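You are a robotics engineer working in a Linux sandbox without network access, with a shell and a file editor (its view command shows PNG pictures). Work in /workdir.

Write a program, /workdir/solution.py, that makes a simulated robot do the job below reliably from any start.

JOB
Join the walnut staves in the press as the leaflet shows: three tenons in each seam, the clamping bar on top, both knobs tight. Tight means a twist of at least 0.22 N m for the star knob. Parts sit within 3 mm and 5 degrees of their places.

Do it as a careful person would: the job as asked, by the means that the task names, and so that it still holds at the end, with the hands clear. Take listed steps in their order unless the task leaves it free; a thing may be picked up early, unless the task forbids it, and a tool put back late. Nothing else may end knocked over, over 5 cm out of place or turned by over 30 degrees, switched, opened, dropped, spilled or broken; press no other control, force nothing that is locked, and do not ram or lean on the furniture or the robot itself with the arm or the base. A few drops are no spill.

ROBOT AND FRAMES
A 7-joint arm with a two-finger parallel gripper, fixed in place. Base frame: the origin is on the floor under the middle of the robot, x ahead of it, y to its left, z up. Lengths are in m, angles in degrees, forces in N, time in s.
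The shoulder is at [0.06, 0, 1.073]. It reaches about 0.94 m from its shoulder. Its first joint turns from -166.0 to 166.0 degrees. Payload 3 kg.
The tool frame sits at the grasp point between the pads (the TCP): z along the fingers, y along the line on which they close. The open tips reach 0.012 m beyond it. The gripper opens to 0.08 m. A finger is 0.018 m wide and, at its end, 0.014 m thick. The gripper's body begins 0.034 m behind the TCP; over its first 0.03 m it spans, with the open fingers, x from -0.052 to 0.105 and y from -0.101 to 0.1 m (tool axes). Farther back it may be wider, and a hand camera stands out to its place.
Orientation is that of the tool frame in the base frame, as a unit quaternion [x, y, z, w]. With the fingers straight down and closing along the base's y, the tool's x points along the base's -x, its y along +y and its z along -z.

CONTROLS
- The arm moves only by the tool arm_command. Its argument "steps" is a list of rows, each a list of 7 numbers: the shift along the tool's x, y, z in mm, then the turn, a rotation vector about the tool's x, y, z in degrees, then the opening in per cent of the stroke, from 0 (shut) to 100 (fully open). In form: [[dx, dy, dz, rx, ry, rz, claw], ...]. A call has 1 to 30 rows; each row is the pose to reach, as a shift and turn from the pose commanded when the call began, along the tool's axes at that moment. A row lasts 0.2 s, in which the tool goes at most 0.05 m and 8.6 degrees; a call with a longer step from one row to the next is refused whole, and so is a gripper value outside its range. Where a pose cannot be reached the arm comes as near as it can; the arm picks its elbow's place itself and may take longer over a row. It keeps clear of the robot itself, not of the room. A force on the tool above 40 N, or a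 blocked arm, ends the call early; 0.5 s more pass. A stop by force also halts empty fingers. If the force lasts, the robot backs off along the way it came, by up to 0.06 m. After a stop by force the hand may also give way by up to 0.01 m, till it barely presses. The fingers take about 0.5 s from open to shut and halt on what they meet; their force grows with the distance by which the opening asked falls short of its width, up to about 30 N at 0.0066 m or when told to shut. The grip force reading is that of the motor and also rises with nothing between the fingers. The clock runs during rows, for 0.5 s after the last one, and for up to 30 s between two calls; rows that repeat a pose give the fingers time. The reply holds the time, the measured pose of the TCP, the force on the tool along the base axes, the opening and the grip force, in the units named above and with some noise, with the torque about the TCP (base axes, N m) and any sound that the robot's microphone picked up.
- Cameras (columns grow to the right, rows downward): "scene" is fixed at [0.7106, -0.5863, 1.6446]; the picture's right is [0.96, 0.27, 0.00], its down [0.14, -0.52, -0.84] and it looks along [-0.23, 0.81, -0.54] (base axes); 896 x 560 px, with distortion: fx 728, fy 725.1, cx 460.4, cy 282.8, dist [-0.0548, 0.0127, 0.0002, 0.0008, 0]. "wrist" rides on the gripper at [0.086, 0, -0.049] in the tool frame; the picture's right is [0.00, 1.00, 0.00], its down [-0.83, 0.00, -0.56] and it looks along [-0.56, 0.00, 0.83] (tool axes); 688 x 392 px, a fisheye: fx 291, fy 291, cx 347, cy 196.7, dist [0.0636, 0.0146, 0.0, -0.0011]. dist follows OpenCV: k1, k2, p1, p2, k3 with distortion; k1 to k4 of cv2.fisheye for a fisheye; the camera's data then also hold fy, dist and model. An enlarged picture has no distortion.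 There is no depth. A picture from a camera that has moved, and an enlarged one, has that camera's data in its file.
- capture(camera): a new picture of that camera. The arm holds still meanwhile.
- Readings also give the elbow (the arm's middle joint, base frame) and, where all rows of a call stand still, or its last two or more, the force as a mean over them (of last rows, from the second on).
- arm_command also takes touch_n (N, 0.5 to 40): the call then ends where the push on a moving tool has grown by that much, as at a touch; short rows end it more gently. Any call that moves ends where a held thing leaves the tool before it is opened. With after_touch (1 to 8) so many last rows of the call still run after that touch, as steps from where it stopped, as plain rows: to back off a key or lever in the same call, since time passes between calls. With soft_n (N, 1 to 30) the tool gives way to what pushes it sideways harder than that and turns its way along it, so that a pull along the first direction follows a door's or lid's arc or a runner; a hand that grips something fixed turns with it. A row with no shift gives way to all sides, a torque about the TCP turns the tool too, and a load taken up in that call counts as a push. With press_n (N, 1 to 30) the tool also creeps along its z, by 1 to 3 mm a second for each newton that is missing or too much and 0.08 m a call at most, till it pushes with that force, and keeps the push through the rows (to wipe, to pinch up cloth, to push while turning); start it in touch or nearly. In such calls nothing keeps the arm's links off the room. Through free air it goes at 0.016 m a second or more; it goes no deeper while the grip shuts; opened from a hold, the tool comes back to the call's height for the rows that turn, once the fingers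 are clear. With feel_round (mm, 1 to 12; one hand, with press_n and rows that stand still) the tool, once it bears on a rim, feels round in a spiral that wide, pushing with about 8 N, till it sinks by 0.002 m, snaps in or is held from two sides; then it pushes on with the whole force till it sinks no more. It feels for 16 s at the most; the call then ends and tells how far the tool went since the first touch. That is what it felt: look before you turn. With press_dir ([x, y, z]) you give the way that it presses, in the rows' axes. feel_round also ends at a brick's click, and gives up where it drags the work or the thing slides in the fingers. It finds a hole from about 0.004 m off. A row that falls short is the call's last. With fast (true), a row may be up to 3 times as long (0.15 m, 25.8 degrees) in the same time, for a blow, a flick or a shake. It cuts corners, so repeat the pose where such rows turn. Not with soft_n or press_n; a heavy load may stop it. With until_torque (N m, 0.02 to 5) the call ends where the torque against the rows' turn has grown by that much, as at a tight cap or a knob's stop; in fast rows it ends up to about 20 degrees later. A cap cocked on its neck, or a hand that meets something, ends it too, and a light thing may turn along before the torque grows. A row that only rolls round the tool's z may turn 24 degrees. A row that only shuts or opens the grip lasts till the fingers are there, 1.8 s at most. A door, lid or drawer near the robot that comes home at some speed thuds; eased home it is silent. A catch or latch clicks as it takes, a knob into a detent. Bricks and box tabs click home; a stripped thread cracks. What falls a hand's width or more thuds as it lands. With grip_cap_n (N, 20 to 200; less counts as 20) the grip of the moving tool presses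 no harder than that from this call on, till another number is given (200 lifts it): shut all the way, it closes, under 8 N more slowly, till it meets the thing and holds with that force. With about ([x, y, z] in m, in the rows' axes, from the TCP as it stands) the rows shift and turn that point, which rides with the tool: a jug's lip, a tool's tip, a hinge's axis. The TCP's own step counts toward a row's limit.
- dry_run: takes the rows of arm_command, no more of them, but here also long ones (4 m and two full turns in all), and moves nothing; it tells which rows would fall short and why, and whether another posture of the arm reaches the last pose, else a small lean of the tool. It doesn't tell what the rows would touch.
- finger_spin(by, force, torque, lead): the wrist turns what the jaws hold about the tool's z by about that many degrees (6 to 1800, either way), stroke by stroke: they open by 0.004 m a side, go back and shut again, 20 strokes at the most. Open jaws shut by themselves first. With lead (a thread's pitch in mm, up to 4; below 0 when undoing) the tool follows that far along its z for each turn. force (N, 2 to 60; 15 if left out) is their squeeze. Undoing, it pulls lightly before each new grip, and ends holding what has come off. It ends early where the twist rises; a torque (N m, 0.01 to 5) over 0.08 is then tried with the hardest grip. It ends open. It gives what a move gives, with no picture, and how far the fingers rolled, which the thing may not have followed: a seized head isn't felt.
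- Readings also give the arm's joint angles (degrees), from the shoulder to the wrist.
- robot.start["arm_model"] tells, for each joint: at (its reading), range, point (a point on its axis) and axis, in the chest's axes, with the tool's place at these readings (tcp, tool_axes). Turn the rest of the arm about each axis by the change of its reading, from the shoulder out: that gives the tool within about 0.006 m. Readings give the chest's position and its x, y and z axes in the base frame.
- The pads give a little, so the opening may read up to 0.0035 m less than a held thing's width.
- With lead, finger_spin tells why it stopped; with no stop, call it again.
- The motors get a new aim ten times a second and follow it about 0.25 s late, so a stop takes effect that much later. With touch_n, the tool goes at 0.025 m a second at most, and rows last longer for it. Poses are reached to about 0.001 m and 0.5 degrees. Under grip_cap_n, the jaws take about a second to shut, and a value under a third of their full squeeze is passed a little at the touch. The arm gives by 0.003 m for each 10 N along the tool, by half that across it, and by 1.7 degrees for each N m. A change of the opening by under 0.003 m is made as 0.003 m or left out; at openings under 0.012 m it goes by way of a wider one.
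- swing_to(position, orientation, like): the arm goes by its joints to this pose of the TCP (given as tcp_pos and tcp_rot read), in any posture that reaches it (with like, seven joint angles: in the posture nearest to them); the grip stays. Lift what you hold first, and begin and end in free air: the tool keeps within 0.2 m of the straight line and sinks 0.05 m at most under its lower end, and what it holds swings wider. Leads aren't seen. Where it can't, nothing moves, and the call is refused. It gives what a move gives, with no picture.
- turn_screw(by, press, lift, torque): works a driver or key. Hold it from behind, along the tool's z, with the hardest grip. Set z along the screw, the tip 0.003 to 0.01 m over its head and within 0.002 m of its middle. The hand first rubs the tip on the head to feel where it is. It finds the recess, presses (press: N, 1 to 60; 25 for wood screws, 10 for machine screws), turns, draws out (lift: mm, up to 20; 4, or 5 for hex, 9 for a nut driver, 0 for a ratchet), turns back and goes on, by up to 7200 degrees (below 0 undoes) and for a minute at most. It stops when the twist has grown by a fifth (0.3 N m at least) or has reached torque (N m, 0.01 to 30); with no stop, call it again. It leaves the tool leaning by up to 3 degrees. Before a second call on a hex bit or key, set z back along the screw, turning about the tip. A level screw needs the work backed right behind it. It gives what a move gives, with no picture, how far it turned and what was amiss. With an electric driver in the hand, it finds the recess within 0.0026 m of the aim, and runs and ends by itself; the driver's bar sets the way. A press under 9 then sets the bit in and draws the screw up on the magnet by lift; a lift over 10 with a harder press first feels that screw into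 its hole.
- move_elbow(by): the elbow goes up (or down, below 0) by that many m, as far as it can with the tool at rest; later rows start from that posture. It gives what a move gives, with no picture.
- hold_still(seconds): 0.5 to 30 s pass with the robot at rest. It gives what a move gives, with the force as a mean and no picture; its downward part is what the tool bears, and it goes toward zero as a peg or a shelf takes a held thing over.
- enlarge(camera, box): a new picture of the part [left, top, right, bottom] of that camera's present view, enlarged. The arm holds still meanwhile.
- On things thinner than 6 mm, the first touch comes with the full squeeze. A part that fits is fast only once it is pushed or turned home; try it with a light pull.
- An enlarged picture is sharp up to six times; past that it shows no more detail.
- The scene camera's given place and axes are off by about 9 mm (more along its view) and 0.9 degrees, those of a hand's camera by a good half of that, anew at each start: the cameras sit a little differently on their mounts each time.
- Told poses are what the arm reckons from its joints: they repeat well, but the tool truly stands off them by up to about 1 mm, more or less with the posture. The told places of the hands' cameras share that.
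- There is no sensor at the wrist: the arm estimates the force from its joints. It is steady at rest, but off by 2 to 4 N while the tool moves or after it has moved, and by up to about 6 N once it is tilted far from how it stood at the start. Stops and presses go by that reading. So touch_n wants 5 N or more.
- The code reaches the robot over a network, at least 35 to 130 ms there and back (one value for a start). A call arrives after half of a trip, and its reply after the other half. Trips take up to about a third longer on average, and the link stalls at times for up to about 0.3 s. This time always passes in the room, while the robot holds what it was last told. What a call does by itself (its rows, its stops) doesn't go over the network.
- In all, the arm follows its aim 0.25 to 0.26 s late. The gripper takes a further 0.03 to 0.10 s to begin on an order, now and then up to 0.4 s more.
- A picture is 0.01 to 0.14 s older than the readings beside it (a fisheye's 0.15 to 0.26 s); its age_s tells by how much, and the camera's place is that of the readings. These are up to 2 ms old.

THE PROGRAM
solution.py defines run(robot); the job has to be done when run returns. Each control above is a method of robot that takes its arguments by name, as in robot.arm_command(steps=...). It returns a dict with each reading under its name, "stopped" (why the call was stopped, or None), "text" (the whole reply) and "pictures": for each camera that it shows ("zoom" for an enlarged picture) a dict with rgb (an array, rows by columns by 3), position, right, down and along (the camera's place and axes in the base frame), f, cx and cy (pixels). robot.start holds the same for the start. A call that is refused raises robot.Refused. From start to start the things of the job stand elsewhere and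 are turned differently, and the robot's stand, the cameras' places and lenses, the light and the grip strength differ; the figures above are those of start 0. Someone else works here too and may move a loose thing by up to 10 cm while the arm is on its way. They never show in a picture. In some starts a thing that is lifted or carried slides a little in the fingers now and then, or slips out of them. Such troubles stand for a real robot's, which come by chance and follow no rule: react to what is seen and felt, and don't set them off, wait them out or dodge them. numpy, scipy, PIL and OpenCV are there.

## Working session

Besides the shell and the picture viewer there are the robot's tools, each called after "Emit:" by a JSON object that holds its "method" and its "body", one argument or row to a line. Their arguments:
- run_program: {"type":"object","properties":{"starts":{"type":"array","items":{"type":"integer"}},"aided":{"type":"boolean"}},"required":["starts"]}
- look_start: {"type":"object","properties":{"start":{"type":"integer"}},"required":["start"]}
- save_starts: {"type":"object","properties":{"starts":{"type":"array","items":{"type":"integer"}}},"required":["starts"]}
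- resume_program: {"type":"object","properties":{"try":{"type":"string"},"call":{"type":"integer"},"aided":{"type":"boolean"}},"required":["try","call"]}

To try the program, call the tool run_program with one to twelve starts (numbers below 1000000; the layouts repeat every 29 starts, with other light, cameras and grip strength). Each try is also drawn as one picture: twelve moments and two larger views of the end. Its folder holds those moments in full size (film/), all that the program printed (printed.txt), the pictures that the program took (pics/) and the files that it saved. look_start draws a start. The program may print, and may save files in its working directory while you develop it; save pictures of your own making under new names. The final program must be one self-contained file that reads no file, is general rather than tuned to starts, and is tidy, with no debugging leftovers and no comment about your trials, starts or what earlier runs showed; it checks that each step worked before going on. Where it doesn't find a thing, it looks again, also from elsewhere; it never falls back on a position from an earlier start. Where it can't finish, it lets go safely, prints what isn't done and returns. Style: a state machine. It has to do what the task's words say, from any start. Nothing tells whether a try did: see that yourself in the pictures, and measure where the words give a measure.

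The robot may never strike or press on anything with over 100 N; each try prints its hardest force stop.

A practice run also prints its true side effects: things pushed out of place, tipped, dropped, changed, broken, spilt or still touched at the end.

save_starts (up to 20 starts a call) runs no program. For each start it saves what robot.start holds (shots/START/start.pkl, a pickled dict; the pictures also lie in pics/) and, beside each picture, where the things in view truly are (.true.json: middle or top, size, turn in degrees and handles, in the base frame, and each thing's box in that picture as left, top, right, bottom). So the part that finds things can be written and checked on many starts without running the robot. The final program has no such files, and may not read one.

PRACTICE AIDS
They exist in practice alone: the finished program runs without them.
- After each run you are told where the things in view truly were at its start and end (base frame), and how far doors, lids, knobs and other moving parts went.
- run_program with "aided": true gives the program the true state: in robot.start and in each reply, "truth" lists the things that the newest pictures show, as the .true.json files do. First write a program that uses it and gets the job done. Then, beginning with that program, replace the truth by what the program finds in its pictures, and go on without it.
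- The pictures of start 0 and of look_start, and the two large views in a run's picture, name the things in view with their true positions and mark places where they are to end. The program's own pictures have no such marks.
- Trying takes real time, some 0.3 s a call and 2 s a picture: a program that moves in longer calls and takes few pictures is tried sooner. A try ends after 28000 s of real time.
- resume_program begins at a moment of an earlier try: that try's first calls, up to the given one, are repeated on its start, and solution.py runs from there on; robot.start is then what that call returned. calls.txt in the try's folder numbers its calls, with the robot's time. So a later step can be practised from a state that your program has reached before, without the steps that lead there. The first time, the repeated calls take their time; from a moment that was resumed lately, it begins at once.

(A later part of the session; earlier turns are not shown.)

```bash
cd /workdir && cat src/45_room.py src/50_eyes.py src/55_find.py src/60_bench.py
```

```text
# ---------------------------------------------------------------- keeping clear


class Blocks:
    """Boxes at any angle, made from pairs of a pose and boxes (low, high) in its frame."""

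    def __init__(self, placed):
        self.centre = np.vstack([apply(pose, boxes.mean(axis=1)) for pose, boxes in placed])
        self.half = np.vstack([(boxes[:, 1] - boxes[:, 0]) / 2 for _, boxes in placed])
        self.axes = np.vstack([np.tile(pose[:3, :3], (len(boxes), 1, 1)) for pose, boxes in placed])

    def gaps_to_points(self, points):
        """For each point, the distance to the nearest box."""
        local = np.einsum("mki,nmk->nmi", self.axes, points[:, None] - self.centre)
        return np.linalg.norm(np.maximum(np.abs(local) - self.half, 0), axis=2).min(axis=1)

    def gaps_to_boxes(self, pose, boxes):
        """For each box in the pose's frame, the gap to the nearest box along the best separating axis."""
        mine, theirs = (boxes[:, 1] - boxes[:, 0])[:, None] / 2, self.half
        turned = pose[:3, :3].T @ self.axes
        size = np.abs(turned)
        apart = apply(inverse(pose), self.centre) - boxes.mean(axis=1)[:, None]
        my_faces = np.abs(apart) - mine - np.einsum("mij,mj->mi", size, theirs)
        their_faces = np.abs(np.einsum("nmi,mij->nmj", apart, turned)) - theirs - np.einsum("ni,mij->nmj", mine[:, 0], size)
        one, two = [1, 2, 0], [2, 0, 1]
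        edges = (np.abs(apart[..., two, None] * turned[:, one] - apart[..., one, None] * turned[:, two])
                 - mine[..., one, None] * size[:, two] - mine[..., two, None] * size[:, one]
                 - theirs[:, None, one] * size[..., two] - theirs[:, None, two] * size[..., one])
        length = np.sqrt(np.maximum(1 - turned ** 2, 0))
        edges = np.where(length > 0.05, edges / np.maximum(length, 0.05), -1.0)
        return np.maximum(np.maximum(my_faces, their_faces).max(axis=2), edges.max(axis=(2, 3))).min(axis=1)


class Room:
    """Tells whether the arm, with what it holds, keeps clear of some bodies."""

    def __init__(self, chain, bodies):
        self.chain = chain
        self.blocks = Blocks([(body.pose, body.shape.bulk) for body in bodies])

    def hand_gap(self, tool, opening):
        """The room that is left round the hand; the fingers need less of it than its body."""
        gaps = self.blocks.gaps_to_boxes(tool, np.vstack([hand_blocks(opening), HAND_EXTRAS]))
        return min(gaps[0] - HAND_MARGIN, gaps[1:-len(HAND_EXTRAS)].min(), gaps[-len(HAND_EXTRAS):].min() - HAND_MARGIN)

    def body_gap(self, pose, shape):
        return self.blocks.gaps_to_boxes(pose, shape.bulk).min()

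    def limb_gap(self, tool):
        """The room that is left round the wrist and the forearm; negative for a pose out of reach."""
        joints = self.chain.solve(tool)
        if joints is None:
            return -1.0
        balls = np.vstack([np.column_stack([np.linspace(start, end, 6), np.full(6, radius)])
                           for start, end, radius in self.chain.limbs(joints)])
        return (self.blocks.gaps_to_points(balls[:, :3]) - balls[:, 3]).min() - LIMB_MARGIN

    def admits(self, tools, opening, load=None, gap=0.5 * MM):
        """Whether all the tool poses are in reach and leave the gap (one for all, or one for each)."""
        tests = list(zip(tools, np.broadcast_to(gap, len(tools))))
        return (all(self.hand_gap(tool, opening) >= gap for tool, gap in tests)
                and (load is None or all(self.body_gap(tool @ load.pose, load.shape) >= gap for tool, gap in tests))
                and all(self.limb_gap(tool) >= min(gap, 5 * MM) for tool, gap in tests))


HAND_MARGIN, LIMB_MARGIN = 3 * MM, 6 * MM
# ---------------------------------------------------------------- the cameras

WRIST_CAMERA_AT = (0.086, 0.0, -0.049)
WRIST_CAMERA_SLANT = 34.2
SHARPEST_ZOOM = 6.0


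class Eyes:
    """Takes enlarged pictures of given places, with the arm at rest."""

    def __init__(self, robot, arm):
        self.robot, self.arm = robot, arm
        pictures = robot.start["pictures"]
        self.lens = {name: Lens(picture) for name, picture in pictures.items()}
        self.scene_told = told_pose(pictures["scene"])
        in_tool = inverse(arm.pose) @ told_pose(pictures["wrist"])
        in_tool[:3, 3] = WRIST_CAMERA_AT
        self.mount = {"wrist": Mount([5 * MM] * 3 + [0.6] * 3, in_tool), "scene": Mount([12 * MM] * 3 + [1.0] * 3)}

    def camera_pose(self, camera, tool):
        mount = self.mount[camera]
        return (tool @ mount.in_tool if camera == "wrist" else self.scene_told) @ mount.error

    def shoot(self, points, camera="wrist", margin=3.0):
        """An enlarged picture that holds those of the points that the camera has in view."""
        lens = self.lens[camera]
        pixels = lens.project(apply(inverse(self.camera_pose(camera, self.arm.pose)), points))
        pixels = pixels[lens.inside(pixels, -20)]
        if not len(pixels):
            raise Trouble(f"the place is outside the {camera} camera's view")
        low, high = np.maximum(pixels.min(axis=0) - margin, 0), np.minimum(pixels.max(axis=0) + margin, lens.size)
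        half = np.maximum((high - low) / 2, lens.size / SHARPEST_ZOOM / 2)
        middle = np.clip((low + high) / 2, half, lens.size - half)
        box = [int(round(value)) for value in (*(middle - half), *(middle + half))]
        picture = self.robot.enlarge(camera=camera, box=box)["pictures"]["zoom"]
        return View(picture, self.mount[camera], self.arm.pose, self.arm.width)

    def facing(self, target, distance, yaw, slant=WRIST_CAMERA_SLANT):
        """The tool pose from which the wrist camera looks at a target, slanted from straight down."""
        tool = turn(z=yaw) @ FINGERS_DOWN @ turn(y=WRIST_CAMERA_SLANT - slant)
        camera = self.camera_pose("wrist", tool)
        tool[:3, 3] = target - distance * camera[:3, 2] - camera[:3, 3]
        return tool


def box_points(pose, half):
    """The corners, edge middles and face middles of a box about a pose."""
    return apply(pose, np.array(list(itertools.product((-1, 0, 1), repeat=3))) * half)
# ---------------------------------------------------------------- finding things on the bench


def ramp(value, zero, one):
    return np.clip((value - zero) / (one - zero), 0, 1)


def tints(rgb):
    """Red against green and green against blue."""
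    light = np.log(rgb.astype(np.float32) + 4)
    return light[..., :2] - light[..., 1:]


def tint_image(view):
    """A view's tints, relative to the grey that prevails in it."""
    smooth = cv2.GaussianBlur(view.rgb, (0, 0), 0.8)
    tint = tints(smooth)
    plain = (smooth.min(axis=2) > 30) & (smooth.max(axis=2) < 245)
    grey = np.array([0.02, 0.05], np.float32)
    for width in (0.2, 0.1, 0.06):
        near = plain & (np.abs(tint - grey).max(axis=2) < width)
        if near.mean() > 0.03:
            grey = np.median(tint[near], axis=0)
    return tint - grey


def maple(red, yellow):
    return ramp(yellow, 0.06, 0.13) * ramp(red / np.maximum(yellow, 0.01), 0.85, 0.6) * ramp(red, -0.06, -0.02)


def walnut(red, yellow):
    return ramp(red, 0.05, 0.11) * ramp(red / np.maximum(yellow, 0.01), 0.55, 0.8) * ramp(red, 0.5, 0.38)


def orange(red, yellow):
    return ramp(red, 0.28, 0.42) * ramp(yellow, 0.1, 0.2)


class Plan:
    """A map, seen from above, of where something of one material may stand between two heights."""

    def __init__(self, views, material, frame, half, heights, cell=2 * MM):
        self.cell, self.frame, self.half = cell, at_height(frame, max(heights)), np.array(half, float)
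        x, y = np.meshgrid(*(np.arange(-extent, extent, cell) for extent in half))
        self.points = apply(self.frame, np.stack([x, y, 0 * x], axis=-1))
        total, count = np.zeros(x.shape, np.float32), np.zeros(x.shape, np.float32)
        for view in views:
            seen = view.sees(self.points[::3, ::3].reshape(-1, 3)).reshape(x[::3, ::3].shape)
            seen = cv2.resize(seen.astype(np.float32), x.shape[::-1]) > 0.9
            colour = material(*np.moveaxis(tint_image(view), 2, 0)).astype(np.float32)
            levels = [sample(colour, view.pixels(self.points + (height - max(heights)) * UP)) for height in heights]
            total += seen * (levels[-1] + 2 * np.min(levels, axis=0)) / 3
            count += seen
        self.share = total / np.maximum(count, 1)

    def blank(self, body):
        """Takes the place of a known body off the map."""
        low, high = body.shape.bulk[0, :, :2]
        local = apply(inverse(body.pose), self.points)[..., :2]
        if lean_of(body.pose) < 10:
            self.share[np.all((local > low) & (local < high), axis=-1)] = 0

    def rectangles(self, length, width, count, period=180.0, least=0.25):
        """The poses at which a rectangle is best filled with the colour and least surrounded by it."""
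        reach = int((math.hypot(length, width) / 2 + 0.015) / self.cell)
        x, y = np.meshgrid(*[np.arange(-reach, reach + 1) * self.cell] * 2)
        best, best_yaw = np.full(self.share.shape, -1, np.float32), np.zeros(self.share.shape)
        for yaw in np.arange(0, period, math.degrees(0.018 / length)):
            cos, sin = math.cos(math.radians(yaw)), math.sin(math.radians(yaw))
            beyond_end, beyond_side = np.abs(cos * x + sin * y) - length / 2, np.abs(cos * y - sin * x) - width / 2
            inside = np.maximum(beyond_end, beyond_side) < 0
            sides = (beyond_end < 0) & (np.abs(beyond_side - 0.007) < 0.004)
            ends = (beyond_side < 0) & (np.abs(beyond_end - 0.008) < 0.005)
            kernel = inside / inside.sum() - 0.45 * sides / sides.sum() - 0.15 * ends / ends.sum()
            merit = cv2.filter2D(self.share, -1, kernel.astype(np.float32), borderType=cv2.BORDER_CONSTANT)
            best, best_yaw = np.maximum(best, merit), np.where(merit > best, yaw, best_yaw)
        peaks = np.argwhere((best >= cv2.dilate(best, np.ones((9, 9), np.uint8))) & (best > least))
        peaks = sorted(peaks, key=lambda peak: -best[tuple(peak)])[:count]
        return [self.frame @ upright(*(peak[::-1] * self.cell - self.half), 0, best_yaw[tuple(peak)]) for peak in peaks]


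ON_TABLE = (20 * MM, 20 * MM, 0.4 * MM, 0.08, 0.08, 10.0)


def settle_on(body, views, others=(), spread=(4 * MM, 4 * MM, 0, 0, 0, 1.2), height_spread=0.4 * MM, tolerance=0.6 * MM):
    """Fits a body that rests on a level surface to the views; tells how well it then agrees with them."""
    search(body, views, spread, others)
    prior = (body.pose.copy(), (*ON_TABLE[:2], height_spread, *ON_TABLE[3:]))
    refine({body: prior}, views, others)
    share, count = agreement(body, views, others, tolerance=tolerance)
    return share * min(1.0, count / (0.2 * len(body.shape.point)))
# ---------------------------------------------------------------- the bench and what is on it


class Kind:
    """A sort of part: its shape, size, colour, and the turn about its upright after which it looks the same."""

    def __init__(self, name, shape, size, material, period=180.0):
        self.name, self.shape, self.material, self.period = name, shape, material, period
        self.length, self.width, self.height = size


STAVE_SIZE = (STAVE_LENGTH, STAVE_THICKNESS, STAVE_HEIGHT)
FIRST_STAVE = Kind("first outer stave", stave_shape(), STAVE_SIZE, walnut)
INNER_STAVE = Kind("inner stave", stave_shape(), STAVE_SIZE, walnut)
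LAST_STAVE = Kind("last outer stave", stave_shape(mortised=False), STAVE_SIZE, walnut)
TENON = Kind("tenon", tenon_shape(), (TENON_WIDTH, TENON_THICKNESS, TENON_LENGTH), walnut)
BAR = Kind("bar", bar_shape(), (BAR_LENGTH, BAR_WIDTH, BAR_HEIGHT), maple)
KNOB = Kind("knob", knob_shape(), (34 * MM, 34 * MM, KNOB_HEIGHT), orange, 60.0)
RACK = Kind("rack", rack_shape(), (RACK_LENGTH, RACK_WIDTH, RACK_HEIGHT), maple)
STAVES = (FIRST_STAVE, INNER_STAVE, LAST_STAVE)

# The bench and its surroundings in the press's frame, whose y points away from the robot.
BENCH_LOW, BENCH_HIGH = np.array([-0.6, -0.25]), np.array([0.6, 0.385])
SURROUNDINGS = np.array([((-1.5, -0.27, -0.5), (0.62, 0.6, -PRESS_HEIGHT)),    # the top
                         ((-1.5, -0.27, -0.5), (-0.68, 0.6, 0.05)),            # things on the next bench
                         ((-1.5, 0.35, -0.5), (1.5, 0.6, 1.5)),                # the wall and the window
                         ((0.65, -0.03, -0.5), (1.2, 0.6, 1.0))])              # the extractor
LEAFLET_NEAR = shift(-0.335, 0.163, -PRESS_HEIGHT) @ turn(x=LEAFLET_RISE)


class Part(Body):
    def __init__(self, kind, pose):
        super().__init__(kind.shape, pose)
        self.kind = kind

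    def middle(self):
        return self.pose @ shift(z=-self.kind.height / 2)

    def outline(self, margin=0.0):
        return box_points(self.middle(), np.array([self.kind.length, self.kind.width, self.kind.height]) / 2 + margin)


def obstacle(pose, boxes):
    """A body that is only kept clear of."""
    shape = Shape()
    shape.bulk = np.array(boxes)
    return Body(shape, pose)


def fit_standing(part, views, others, doubt=4 * MM, tolerance=0.6 * MM):
    """Fits a part that stands on a level surface to the views; tells how well it then agrees with them."""
    turning = min(math.degrees(doubt / part.shape.radius), part.kind.period / 4)
    search(part, views, (doubt, doubt, 0, 0, 0, turning), others)
    if part.kind.length > 4 * part.kind.width:
        refine({part: (part.pose.copy(), STANDING)}, views, others, reaches=(2 * MM,))
        search(part, views, (3 * doubt, 0, 0, 0, 0, 0), others)
    refine({part: (part.pose.copy(), STANDING)}, views, others)
    share, count = agreement(part, views, others, tolerance=tolerance)
    return share * min(1.0, count / (0.15 * len(part.shape.point)))


STANDING = (20 * MM, 20 * MM, 0.4 * MM, 0.08, 0.08, 10.0)


def find_parts(kind, count, views, frame, half, known):
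    """Up to count parts of a kind that stand on the bench within half of the frame, the clearest first."""
    top = TABLE + kind.height
    plan = Plan(views, kind.material, frame, half, (top - 0.5 * kind.height, top))
    for body in known:
        plan.blank(body)
    found = []
    for _ in range(count):
        trials = []
        for pose in plan.rectangles(kind.length, kind.width, 4, kind.period):
            part = Part(kind, pose)
            quality = fit_standing(part, views, [*known, *found], tolerance=1 * MM)
            trials.append((1.0 if kind is KNOB else quality, part))
            if trials[-1][0] > 0.85:
                break
        quality, part = max(trials, key=lambda trial: trial[0], default=(0, None))
        if quality < 0.55:
            break
        part.quality = quality
        found.append(part)
        plan.blank(part)
    return found


def brightness(view, points):
    return sample(view.contrast_image(0.7), view.pixels(points))[..., 0]


def mortise_darkness(stave, views, others):
    """How much darker than the wood a stave's top is at the places of mortises (as a logarithm)."""
    places = MORTISE_PITCH * np.arange(-1, 2)[:, None] + np.array([0, 4, -4, 25, -25]) * MM
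    points = apply(stave.pose, places[..., None] * [1, 0, 0])
    steps = []
    for view in views:
        light = brightness(view, points)
        seen = view.sees(points.reshape(-1, 3) + 1 * MM * UP, others).reshape(places.shape).all(axis=1)
        steps += list((light[:, 3:].mean(axis=1) - light[:, :3].mean(axis=1))[seen])
    return float(np.median(steps)) if steps else math.nan


def tick_points(stave, lower):
    """Sample points across the places of a stave's six upper or lower chalk ticks: tick, height, offset."""
    side, place, height, offset = np.meshgrid((1, -1), (-1, 0, 1), np.linspace(3, 10, 8), np.linspace(-4, 4, 41), indexing="ij")
    points = np.stack([place * MORTISE_PITCH + offset * MM, side * STAVE_THICKNESS / 2,
                       height * MM - STAVE_HEIGHT if lower else -height * MM], axis=-1)
    return apply(stave.pose, points.reshape(6, 8, 41, 3))


def tick_contrasts(stave, view, others, lower):
    """How much each of the upper or lower chalk ticks that the view shows would stand out."""
    contrasts = []
    for points in tick_points(stave, lower):
        if view.sees(points[::7, ::20].reshape(-1, 3), [stave, *others]).all():
            profile = brightness(view, points).mean(axis=0)
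            contrasts.append(float(np.max(profile[12:29] - (profile[4:21] + profile[20:37]) / 2)))
    return contrasts


def job_steps():
    """The parts in the leaflet's order, each with its place in the press's frame."""
    steps = []
    for level, kind in enumerate((FIRST_STAVE, INNER_STAVE, INNER_STAVE, LAST_STAVE), 1):
        top = level * STAVE_HEIGHT
        steps.append((kind, shift(z=top)))
        if kind is not LAST_STAVE:
            steps += [(TENON, shift(place * MORTISE_PITCH, 0, top + TENON_OUT)) for place in (-1, 0, 1)]
    steps.append((BAR, shift(z=top + BAR_HEIGHT)))
    return steps + [(KNOB, shift(end * ROD_PLACE, 0, ROD_HEIGHT + KNOB_HEIGHT - KNOB_CATCH)) for end in (-1, 1)]


KNOB_CATCH = 7.5 * MM
STEPS = job_steps()


class Bench:
    """What is known of the things on the bench. The built parts are in the order of the steps."""

    def __init__(self, press, shoulder):
        self.press = press
        self.leaflet = Body(leaflet_shape(), press.pose @ LEAFLET_NEAR)
        self.surroundings = obstacle(press.pose, SURROUNDINGS)
        self.robot = obstacle(shift(*shoulder), [((-0.2, -0.13, -0.6), (0.11, 0.13, 0.12))])
        self.rack = None
        self.loose, self.built = [], []

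    def things(self, *without):
        things = [self.press, self.leaflet, self.rack, *self.loose, *self.built]
        return [thing for thing in things if thing is not None and thing not in without]

    def obstacles(self, *without):
        return [thing for thing in (self.surroundings, self.robot) if thing not in without] + self.things(*without)

    def local(self, pose):
        return inverse(self.press.pose) @ pose

    def support(self):
        """The newest stave, with the place that it should have."""
        staves = [(part, place) for part, (kind, place) in zip(self.built, STEPS) if kind in STAVES]
        return staves[-1] if staves else (self.press, np.eye(4))

    def turns(self):
        """The steps that are still to do, by the kind of part that they take."""
        turns = {}
        for step in range(len(self.built), len(STEPS)):
            turns.setdefault(STEPS[step][0], []).append(step)
        return turns

    def foreseen(self, step, *without):
        """The obstacles that there will be when a step is due."""
        turns = self.turns()
        gone = [part for part in self.loose if turns.get(part.kind, [step])[-1] < step]
        coming = [Part(kind, self.press.pose @ place) for kind, place in STEPS[len(self.built):step]]
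        return self.obstacles(*gone, *without) + coming

    def on_top(self, part, margin):
        """Whether a part lies wholly on the bench top, that far from its edges."""
        corners = apply(inverse(self.press.pose), part.outline())[:, :2]
        return bool(np.all((corners > BENCH_LOW + margin) & (corners < BENCH_HIGH - margin)))
```

```bash
cd /workdir && cat src/70_plan.py dev/t_plan.py dev/common.py
```

```text
# ---------------------------------------------------------------- choosing grips, places and routes


class Grip:
    """A way to hold a part: the tool's pose in the part's frame.

    The hand may come in leaning about the part's length; the part then rights itself between the pads.
    A grip that is not firm only serves to slide the part over the bench.
    """

    def __init__(self, kind, offset, depth, yaw, pitch, lean, play):
        self.hold = shift(offset, 0, -depth) @ turn(z=yaw) @ FINGERS_DOWN @ turn(y=pitch)
        self.lean = turn(x=lean)
        self.width = GRIP_WIDTH[kind]
        self.opening = self.width + 2 * play + 0.026 * math.tan(math.radians(abs(lean)))
        self.firm = abs(offset) < 0.08 and depth > -0.005
        self.plain = abs(offset) < 0.04 and not pitch and not lean and depth == GRIP_DEPTHS[kind][0] and play > 0.005
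        self.cost = (abs(offset) / 0.03 + abs(pitch) / 7 + abs(lean) / (2 if kind is TENON else 5)
                     + (GRIP_DEPTHS[kind][0] - depth) / 0.006 + (play < 0.005) + 5 * (not self.firm))

    def on(self, pose):
        return pose @ self.hold @ self.lean


GRIP_WIDTH = {**dict.fromkeys(STAVES, STAVE_THICKNESS), TENON: TENON_THICKNESS, BAR: BAR_WIDTH, KNOB: 37.5 * MM}
GRIP_DEPTHS = {**dict.fromkeys(STAVES, (0.016, 0.008, 0.002)), TENON: (0.004,), BAR: (0.007, 0.002, -0.004, -0.0092),
               KNOB: (0.004, -0.001)}
LOOK_HEIGHT = {**dict.fromkeys(STAVES, 0.09), TENON: 0.055, BAR: 0.11, KNOB: 0.055}
SEAT_DEPTH = {FIRST_STAVE: CHEEK_HEIGHT, INNER_STAVE: TENON_OUT, LAST_STAVE: TENON_OUT, TENON: TENON_LENGTH - TENON_OUT,
              BAR: ROD_HEIGHT - 4 * STAVE_HEIGHT, KNOB: KNOB_CATCH}
HOVER = 0.008


@functools.cache
def grips_for(kind):
    """All grips on a kind of part, the best first."""
    reach = kind.length / 2 - 0.009
    offsets = [0.0] if kind in (TENON, KNOB) else [0, *(side * offset for offset in (0.018, 0.036, 0.054, 0.072, 0.11, reach)
                                                        for side in (1, -1))]
    leans = (0, 3, -3, 6, -6, 9, -9, 12, -12) if kind is TENON else (0, 7, -7, 13, -13, 20, -20)
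    choices = itertools.product(offsets, GRIP_DEPTHS[kind], np.arange(0, 360, kind.period), (0, 12, 24, -8), leans, (0.007, 0.003))
    grips = [Grip(kind, *choice) for choice in choices if choice[1] > -0.005 or not choice[4]]
    return sorted((grip for grip in grips if clears_part(kind, grip)), key=lambda grip: grip.cost)


def clears_part(kind, grip):
    """Whether the hand's body stays off the part that it grips."""
    boxes = np.vstack([hand_blocks(grip.opening)[:1], HAND_EXTRAS])
    return Blocks([(np.eye(4), kind.shape.bulk)]).gaps_to_boxes(grip.hold, boxes).min() > 2 * HAND_MARGIN


class Errand:
    """A part, a grip on it, and where it goes: to its seat in the press, or to a better place on the bench."""

    def __init__(self, part, grip, goal, to_seat=False, slide=False):
        self.part, self.grip, self.goal, self.to_seat, self.slide = part, grip, goal, to_seat, slide


class Planner:
    def __init__(self, chain, bench):
        self.chain, self.bench = chain, bench

    def next_errand(self):
        """The step that is due, unless a part has first to be moved to where the hand can get at it."""
        bench = self.bench
        for kind, steps in sorted(bench.turns().items(), key=lambda item: -item[1][0]):
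            parts = [part for part in bench.loose if part.kind is kind]
            if kind is not TENON:
                parts.sort(key=lambda part: self.fetch(part, steps[-1]) is not None)
                for part, step in zip(parts, steps):
                    errand = self.fetch(part, step) is None and self.shift_aside(part, step)
                    if errand:
                        return errand
        step = len(bench.built)
        kind = STEPS[step][0]
        last = bench.turns()[kind][-1]
        errands = filter(None, (self.fetch(part, step) for part in bench.loose if part.kind is kind))
        return min(errands, key=lambda errand: (kind is TENON or self.fetch(errand.part, last) is not None, errand.grip.cost),
                   default=None)

    def takes(self, obstacles, kind, pose, grips, gap=0.5 * MM):
        """Those of the grips with which a part at a pose can be reached and lifted."""
        room = Room(self.chain, obstacles)
        beside = Room(self.chain, [body for body in obstacles if body not in (self.bench.surroundings, self.bench.rack)])
        for grip in grips:
            tool = grip.on(pose)
            column = [raised(tool, height) for height in np.linspace(0, LOOK_HEIGHT[kind], 4)]
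            if (self.chain.may_reach(tool) and room.admits(column, grip.opening, gap=gap)
                    and beside.body_gap(tool @ inverse(grip.hold), kind.shape) > -2 * MM):
                yield grip

    def seats(self, step):
        """The poses that a step's part may have in the press."""
        kind, place = STEPS[step]
        return [self.bench.press.pose @ place @ turn(z=yaw) for yaw in np.arange(0, 360, 30 if kind is KNOB else 180)]

    def seat_for(self, room, step, hold, width, gap=2 * MM, near=None):
        """A seat on which a part, held in the given way, can be set; of several, the one with the least turning."""
        kind = STEPS[step][0]
        if kind is KNOB and lean_of(hold @ FINGERS_DOWN) > 4:
            return None
        heights = np.linspace(0, SEAT_DEPTH[kind] + HOVER, 3)
        wanted = KNOB_START_ROLL if kind is KNOB else -45 if near is None else self.chain.roll(near)
        for seat in sorted(self.seats(step), key=lambda seat: abs(self.chain.roll(seat @ hold) - wanted)):
            if room.admits([raised(seat @ hold, height) for height in heights], width + 0.014, gap=gap):
                return seat
        return None

    def fetch(self, part, step, pose=None, plain=False):
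        """The best way to bring a part to its seat when a step is due, or None."""
        pose = part.pose if pose is None else pose
        obstacles = self.bench.foreseen(step, part)
        room, seats = Room(self.chain, obstacles), {}
        grips = [grip for grip in grips_for(part.kind) if (grip.plain if plain else grip.firm)]
        for grip in self.takes(obstacles, part.kind, pose, grips, 5 * MM if plain and part.kind in STAVES else 0.5 * MM):
            key = grip.hold.tobytes()
            if key not in seats:
                seats[key] = self.seat_for(room, step, grip.hold, grip.width, near=grip.on(pose))
            if seats[key] is not None:
                return Errand(part, grip, seats[key], to_seat=True)
        return None

    def free_places(self, part):
        """Free places on the bench, the nearest first, each with whether it is a mere shift."""
        bench, here = self.bench, upright(*part.pose[:2, 3], TABLE + part.kind.height, yaw_of(part.pose))
        places = [(far, bench.press.pose @ turn(z=way) @ shift(far) @ turn(z=-way) @ bench.local(here), True)
                  for far in np.arange(0.02, 0.15, 0.02) for way in range(0, 360, 30)]
        for x, y, yaw in itertools.product(np.arange(-0.52, 0.53, 0.04), np.arange(-0.2, 0.2, 0.03), (0, 90)):
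            pose = at_height(bench.press.pose @ upright(x, y, 0, yaw), here[2, 3])
            places.append((0.15 + np.linalg.norm(pose[:3, 3] - here[:3, 3]), pose, False))
        room = Room(self.chain, bench.obstacles(part, bench.surroundings))
        for _, pose, shifted in sorted(places, key=lambda place: place[0]):
            if bench.on_top(Part(part.kind, pose), 0.015) and room.body_gap(pose, part.shape) > 0.01:
                yield pose, shifted

    def shift_aside(self, part, step):
        """A way to move a part to where it can be fetched when its step is due, or at least gripped firmly."""
        obstacles = self.bench.obstacles(part)
        grips = list(itertools.islice(self.takes(obstacles, part.kind, part.pose, grips_for(part.kind)), 40))
        if not grips:
            return None
        room = Room(self.chain, obstacles)
        tests = [lambda pose: self.fetch(part, step, pose, plain=True), lambda pose: self.fetch(part, step, pose)]
        if not any(grip.firm for grip in grips):
            firm = [grip for grip in grips_for(part.kind) if grip.firm and grip.cost < 4]
            tests.append(lambda pose: next(self.takes(obstacles, part.kind, pose, firm), None))
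        for test in tests:
            for pose, shifted in self.free_places(part):
                errands = (self.move_to(room, part, grip, pose @ turn(z=yaw), shifted and not yaw)
                           for grip in grips for yaw in np.arange(0, 360, part.kind.period))
                errand = (shifted or any(grip.firm for grip in grips)) and test(pose) and next(filter(None, errands), None)
                if errand:
                    return errand
        return None

    def move_to(self, room, part, grip, pose, shifted):
        """The errand that slides or carries a part to a pose with a grip, if there is room for it."""
        if not (shifted or grip.firm):
            return None
        tool = pose @ grip.hold
        if not room.admits([raised(tool, height) for height in np.linspace(0, LOOK_HEIGHT[part.kind], 4)], grip.opening):
            return None
        if shifted:
            way = straight(raised(grip.on(part.pose), SLIDE_LIFT), raised(tool, SLIDE_LIFT), 0.015)
            beside = Room(self.chain, self.bench.obstacles(part, self.bench.surroundings))
            least = min(beside.body_gap(part.pose, part.shape), 3 * MM) - 1 * MM
            if room.admits(way, grip.width) and all(beside.body_gap(at @ inverse(grip.hold), part.shape) > least for at in way):
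                return Errand(part, grip, pose, slide=True)
        return Errand(part, grip, pose) if grip.firm else None

    def route(self, start, goal, opening, load=None):
        """Poses from a start to a goal, both in free air: as low as may be, round the front of the press or over it."""
        room = Room(self.chain, self.bench.obstacles())
        hang = 0.03 if load is None else max(tool[2, 3] - apply(tool, load.outline())[:, 2].min() for tool in (start, goal))
        lowest = max(start[2, 3], goal[2, 3], TABLE + STAVE_HEIGHT + 0.02 + hang)
        over_all = max(lowest, self.bench.press.pose[2, 3] + ROD_HEIGHT + KNOB_HEIGHT + 0.015 + hang)
        for need in (0.012, 0.004):
            for level in np.linspace(lowest, over_all, 1 + math.ceil((over_all - lowest) / 0.06)):
                ends = [self.chain.within_reach(at_height(pose, level)) for pose in (start, goal)]
                if any(end is None for end in ends):
                    continue
                rise, drop = straight(start, ends[0]), straight(ends[1], goal)
                if not room.admits(rise + drop, opening, load, gap=0.0):
                    continue
                for front in (None, -0.135, -0.17, -0.21):
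                    across = self.across(*ends, front)
                    spare = [min(np.linalg.norm(pose[:2, 3] - end[:2, 3]) for end in ends) for pose in across]
                    if room.admits(across, opening, load, gap=np.minimum(0.15 * np.array(spare), need)):
                        return [rise, across, drop]
        raise Trouble("there is no free way for the hand")

    def across(self, start, goal, front):
        """A level way, straight or through a lane that far in front of the press."""
        stops = [start, goal]
        if front is not None:
            away = self.bench.press.pose[:3, 1]
            stops[1:1] = [shift(*(away * min(front - self.bench.local(pose)[1, 3], 0))) @ pose for pose in stops]
        return [pose for first, last in zip(stops, stops[1:]) for pose in self.chain.sweep(first, last)]


SLIDE_LIFT = 2.5 * MM
KNOB_START_ROLL = -170.0
from dbg import *
import time
L=pickle.load(open('dev/layouts.pkl','rb'))
def world(s,rng=None):
    P,T=L[s]; st=pickle.load(open(f'shots/{s}/start.pkl','rb')); ch=Chain(st)
    b=Bench(Body(press_shape(),P.copy()),ch.shoulder)
    if s==9: b.leaflet.pose=P@shift(0.06)@LEAFLET_NEAR
    ten=[t for t in T if 'tenon' in t['name']]; c=np.mean([t['centre'] for t in ten],0)
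    b.rack=Part(RACK,upright(*c[:2],TABLE+RACK_HEIGHT,ten[0]['yaw'])); b.loose=[Part(TENON,b.rack.pose@k) for k in rack_slots()]
    outer=[FIRST_STAVE,LAST_STAVE]
    for t in T:
        n=t['name']
        if 'tenon' in n: continue
        k=outer.pop(0) if 'outer' in n else INNER_STAVE if 'inner' in n else BAR if 'bar' in n else KNOB
        b.loose.append(Part(k,upright(*t['centre'][:2],TABLE+k.height,t['yaw'])))
    return ch,b
def describe(e,b):
    g=e.grip; tw=twist_of(inverse(turn(z=yaw_of(g.hold))@FINGERS_DOWN)@g.hold)
    d=f"{e.part.kind.name[:5]}"
    x=[f'o{g.hold[0,3]*1000:.0f}'*bool(g.hold[0,3]),f'p{tw[4]:.0f}'*(abs(tw[4])>1),f'l{twist_of(g.lean)[3]:.0f}'*(abs(twist_of(g.lean)[3])>1),f'd{-g.hold[2,3]*1000:.0f}'*(abs(-g.hold[2,3]-GRIP_DEPTHS[e.part.kind][0])>1e-6)]
    d+=''.join(x)
    if not e.to_seat:
        a,c=b.local(e.part.pose),b.local(e.goal); d='['+d+(' slide' if e.slide else ' carry')+f" {a[0,3]:.2f},{a[1,3]:.2f}>{c[0,3]:.2f},{c[1,3]:.2f},{yaw_of(c):.0f}]"
    return d
def simulate(ch,b,routes=True,hook=None):
    pl=Planner(ch,b); out=[]; tool=b.press.pose@shift(0,0,0.35)@FINGERS_DOWN; t0=time.time(); rows=0
    for n in range(30):
        if len(b.built)==len(STEPS): break
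        if hook: hook(b,n)
        e=pl.next_errand()
        if not e: out.append('STUCK at '+STEPS[len(b.built)][0].name); break
        d=describe(e,b); part=e.part; k=part.kind
        try:
            if routes: r=pl.route(tool,raised(e.grip.on(part.pose),LOOK_HEIGHT[k]),e.grip.opening); rows+=sum(map(len,r))
            b.loose.remove(part); tool=raised(e.grip.on(part.pose),0.035); part.pose=inverse(e.grip.hold)
            goal=raised(e.goal@e.grip.hold,SEAT_DEPTH[k]+HOVER if e.to_seat else 0.03)
            if routes and not e.slide:
                r=pl.route(tool,goal,e.grip.width,part); rows+=sum(map(len,r)); z=r[1][0][2,3]; y=min(b.local(p)[1,3] for p in r[1])
                if z-max(goal[2,3],0.87)>0.02: d+=f'^{z:.2f}'
        except Trouble as t: d+=' NOROUTE'; part in b.loose and b.loose.remove(part); goal=raised(e.goal@e.grip.hold,0.05)
        part.pose=e.goal; (b.built if e.to_seat else b.loose).append(part); tool=raised(e.goal@e.grip.hold,LOOK_HEIGHT[k])
        if d!='tenon': out.append(d)
    return ' '.join(out)+f' ({time.time()-t0:.0f}s, {rows} rows)'
if __name__=='__main__':
    for s in (map(int,sys.argv[1:]) if sys.argv[1:] else range(29)):
        print(s,simulate(*world(s)),flush=True)
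from dbg import *
import time
SLACK=(0.3*MM,)*3+(0.03,)*3
HELD=(5*MM,0.5*MM,3*MM,1.0,2.0,1.0)
class X:
    def __init__(s,robot):
        s.robot=robot; s.arm=Arm(robot); s.eyes=Eyes(robot,s.arm); s.ch=s.arm.chain; s.built=[]; s.held=None
    def setup(s):
        arm,eyes,ch=s.arm,s.eyes,s.ch
        b0=ch.polar(arm.pose[:3,3])[0]; PRESS=press_shape(); press=None
        def station(b):
            c=ch.from_polar(b,0.64,TABLE)
            arm.swing(eyes.facing(c,0.55,b+180,28),rest=2)
            F=upright(*c,b)
            return F,eyes.shoot(box_points(F,(0.35,0.3,0)))
        for off in (0,-40,40,-80,80):
            F,v=station(b0+off)
            for pose in Plan([v],maple,F,(0.45,0.6),[TABLE+PRESS_HEIGHT],3*MM).rectangles(PRESS_LENGTH,PRESS_WIDTH,3):
                c=Body(PRESS,pose); q=settle_on(c,[v],spread=(6*MM,6*MM,3*MM,0.2,0.2,1.5),height_spread=5*MM,tolerance=1.5*MM)
                if q>0.7: press=c; break
            if press: break
        P=upright(*press.pose[:2,3],0.758,yaw_of(press.pose))
        if (inverse(P)@np.r_[ch.shoulder,1])[1]>0: P=P@turn(z=180)
        press.pose=P.copy(); s.press=press
        bp=ch.polar(P[:3,3])[0]
        S=[station(bp+off)[1] for off in (40,-40,0)]; C=[]
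        for rel in (90,180,270):
            arm.swing(P@shift(0,0,0.35)@turn(z=rel+90)@FINGERS_DOWN,rest=4)
            for e in (1,-1): C.append(eyes.shoot(box_points(P@shift(e*0.11),(0.1,0.055,0.01))))
        for v in [S[2]]+C: lock_on(v,press,(9*MM,9*MM,6*MM,0.4,0.4,0.8))
        refine({press:(P.copy(),(15*MM,15*MM,0.5*MM,0.05,0.05,2))},[S[2]]+C,reaches=(3*MM,1.5*MM,1*MM,0.6*MM),mount=eyes.mount['wrist'],slack=SLACK)
        known=[press]; F=press.pose@shift(0,0.067); s.parts={}
        for kind,n in ((LAST_STAVE,4),(RACK,1),(BAR,1),(KNOB,2)):
            parts=find_parts(kind,n,S,F,(0.62,0.34),known); known+=parts
        for p in known[1:]:
            oth=[k for k in known if k is not p]
            if p.kind is LAST_STAVE and mortise_darkness(p,S,oth)>0.25:
                p.kind,p.shape=INNER_STAVE,INNER_STAVE.shape; fit_standing(p,S,oth)
                if max(sum([tick_contrasts(p,v,oth,1) for v in S],[]))<0.04: p.kind=FIRST_STAVE
            if p.kind is RACK:
                best=[]
                for a in (0,90):
                    r=Part(RACK,p.pose@turn(z=a)); ten=[Part(TENON,r.pose@k) for k in rack_slots()]
                    best.append((fit_standing(r,S,oth+ten,tolerance=MM),r.pose))
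                print('rack',[b[0] for b in best]); p.pose=max(best,key=lambda b:b[0])[1]; s.rack=p
        s.loose=known[1:]+[Part(TENON,s.rack.pose@k) for k in rack_slots()]
        for p in known[1:]: print(p.kind.name,s.inP(p.pose))
    def save(s,name):
        pickle.dump(dict(P=s.press.pose,m=s.eyes.mount['wrist'].error,it=s.eyes.mount['wrist'].in_tool,loose=[(p.kind.name,p.pose) for p in s.loose],built=[(p.kind.name,p.pose) for p in s.built],op=s.arm.opening,start=s.robot.start['arm_model'],chain=s.ch,held=s.held and (s.held.kind.name,s.held.pose)),open(name,'wb'))
        print('SAVED',name,'after call',len(s.robot.calls))
    def load(s,name):
        d=pickle.load(open(name,'rb')); K={k.name:k for k in (*STAVES,TENON,BAR,KNOB,RACK)}
        s.press=Body(press_shape(),d['P']); s.eyes.mount['wrist'].error=d['m']; s.eyes.mount['wrist'].in_tool=d['it']
        s.loose=[Part(K[n],p) for n,p in d['loose']]; s.built=[Part(K[n],p) for n,p in d['built']]; s.arm.opening=d['op']
        s.rack=[p for p in s.loose if p.kind is RACK][0]
        if d['held']: s.held=Part(K[d['held'][0]],d['held'][1]); s.held.held=True
    def inP(s,pose): return mm(twist_of(inverse(s.press.pose)@pose))
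    def others(s,*w): return [b for b in [s.press,*s.loose,*s.built]+([s.held] if s.held else []) if b not in w]
    def say(s,tag):
        r=s.arm.reply; print(f"[{len(s.robot.calls)}] {tag}: P",s.inP(s.arm.pose)[:3],'F',np.round(s.press.pose[:3,:3].T@s.arm.force,1),'M',np.round(s.press.pose[:3,:3].T@r['moment'],2),'w',r['width'],r['grasp_force'],(r['stopped'] or '')[:40], r.get('sound',''))
    def settle(s,goal,n=3,show=True):
        for k in range(n):
            e=twist_of(inverse(goal)@s.arm.pose)
            if show: print('    settle err',mm(e))
            if np.abs(e[:3]).max()<0.15*MM and np.abs(e[3:]).max()<0.13: break
            s.arm.follow([goal],rest=3)
        else:
            if show: print('    settle err',mm(twist_of(inverse(goal)@s.arm.pose)))
    def travel(s,goal,rest=3):
        arm=s.arm; Z=1.10
        def hub(p):
            q=at_height(p,max(Z,p[2,3]))
            while s.ch.solve(q) is None:
                b,d,h=s.ch.polar(q[:3,3]); q[:3,3]=s.ch.from_polar(b,d-0.02,h)
            return q
        arm.move(hub(arm.pose)); arm.swing(hub(goal)); arm.move(goal,rest=rest)
    def choose(s,cands):
        c=[g for g in cands if s.ch.solve(g) is not None]
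        return c[0]
    def pick(s,part,grip,opening,lean=np.eye(4),look=0.09,lift=0.07):
        arm,eyes=s.arm,s.eyes
        s.travel(raised(part.pose@grip,look)); arm.set_opening(opening,3)
        for h in (look,0.035):
            if h!=look: arm.move(raised(part.pose@grip@lean,h),rest=3)
            v=eyes.shoot(part.outline(0.008)); old=part.pose.copy()
            q=fit_standing(part,[v],s.others(part),doubt=3*MM if h==look else 1*MM); print('look',round(q,2),mm(twist_of(inverse(old)@part.pose)))
        goal=part.pose@grip@lean
        s.settle(raised(goal,0.03),1,False)
        arm.follow(arm.straight(arm.pose,goal,0.005),rest=2,touch_n=8); s.say('down')
        print('    err',mm(twist_of(inverse(goal)@arm.pose)))
        arm.set_opening(0,1); s.say('shut'); arm.rest(2); s.say('shut')
        part.pose=inverse(arm.pose@inverse(lean))@part.pose; part.held=True; s.loose.remove(part); s.held=part
        print('    expected in hand',mm(twist_of(grip@part.pose)))
        arm.move(raised(arm.pose,lift),rest=2,stride=0.02); s.say('lifted')
        s.in_hand(grip)
    def in_hand(s,grip,extra=None):
        part=s.held; v=s.eyes.shoot(apply(s.arm.pose,part.outline(0.003) if part.kind in (TENON,KNOB) else box_points(shift(0.01,0,part.pose[2,3]),(0.06,0.016,0))))
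        search(part,[v],(1.5*MM,0.3*MM,1*MM,0.3,0.5,0.3)); refine({part:(part.pose.copy(),HELD)},[v])
        print('    in hand',mm(twist_of(grip@part.pose)),agreement(part,[v])); cv2.imwrite(f'hand{len(s.robot.calls)}.png',overlay(v,[part]))
    def seat(s,target,hover,push=20):
        arm=s.arm; part=s.held; goal=target@inverse(part.pose)
        arm.move(raised(goal,hover),rest=3); s.settle(raised(goal,hover),1,False)
        arm.follow(arm.straight(arm.pose,raised(goal,-0.003),0.003),rest=2,touch_n=8); s.say('touch'); print('    vs goal',mm(twist_of(inverse(goal)@arm.pose)))
        arm.command([np.eye(4)]*8,press_n=push); s.say('press'); print('    vs goal',mm(twist_of(inverse(goal)@arm.pose)))
    def release(s,opening,up=0.05):
        arm=s.arm; part=s.held
        arm.set_opening(opening,3); s.say('open')
        part.pose=s.target; part.held=False; s.held=None; s.built.append(part)
        arm.move(raised(arm.pose,up),rest=3)
        v=s.eyes.shoot(part.outline(0.005)); search(part,[v],(1*MM,1*MM,1*MM,0.3,0.3,0.3),s.others(part)); refine({part:(part.pose.copy(),(3*MM,3*MM,3*MM,0.5,0.5,1))},[v],s.others(part))
        print('    placed',s.inP(part.pose),agreement(part,[v],s.others(part))); cv2.imwrite(f'placed{len(s.robot.calls)}.png',overlay(v,[part],s.others(part)))
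    def grip_for(s,part,depth):
        c=[shift(z=-depth)@turn(z=a)@FINGERS_DOWN for a in (0,180)]
        return min(c,key=lambda g:s.ch.polar(apply(part.pose@g,[0.05,0,0]))[1] if s.ch.solve(part.pose@g) is not None else 9)
    def facing_centre(s,target,x):
        c=[target@turn(z=a) for a in (0,180)]
        return min(c,key=lambda t:abs(apply(inverse(s.press.pose)@t@inverse(s.held.pose),[0.1,0,0])[0]-x))
    def stave(s,kind,level):
        part=[p for p in s.loose if p.kind is kind][0]; grip=s.grip_for(part,0.015)
        s.pick(part,grip,0.042)
        if level==0: T=s.press.pose@shift(z=STAVE_HEIGHT)
        else:
            lower=[p for p in s.built if p.kind in STAVES][-1]; T=lower.pose@shift(z=STAVE_HEIGHT)
        s.target=T=s.facing_centre(T,-0.1)
        s.travel(raised(T@inverse(part.pose),0.035)); s.in_hand(grip); s.seat(T,0.026); s.release(0.042,0.08)
    def tenon(s,x):
        part=[p for p in s.loose if p.kind is TENON][0]; grip=s.grip_for(part,0.004)
        s.pick(part,grip,0.02,look=0.06,lift=0.04)
        lower=[p for p in s.built if p.kind in STAVES][-1]
        T=min((lower.pose@shift(k,0,0.02) for k in (-0.1,0,0.1)),key=lambda t:abs(s.inP(t)[0]/1000-x))
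        T=s.facing_centre(T,0.0 if x else -0.1); rel=inverse(lower.pose)@T
        s.travel(raised(T@inverse(part.pose),0.03)); s.in_hand(grip)
        v=s.eyes.shoot(box_points(T@shift(z=-0.02),(0.05,0.02,0.02))); old=lower.pose.copy()
        refine({lower:(lower.pose.copy(),(1*MM,1*MM,0.5*MM,0.1,0.1,0.2))},[v],s.others(lower)); print('    lower moved',mm(twist_of(inverse(old)@lower.pose)),agreement(lower,[v],s.others(lower)))
        cv2.imwrite(f'aim{len(s.robot.calls)}.png',overlay(v,[lower,part],s.others(lower)))
        s.target=T=lower.pose@rel
        s.seat(T,0.024,15); s.release(0.02,0.04)
def resume(robot,folder,name):
    now=robot.start; robot.start=pickle.load(open(folder+'/rec.pkl','rb'))[0]
    if 'arm_model' not in robot.start: raise SystemExit('need original start')
    s=X(robot); s.arm.note(now); s.load(name); return s
```

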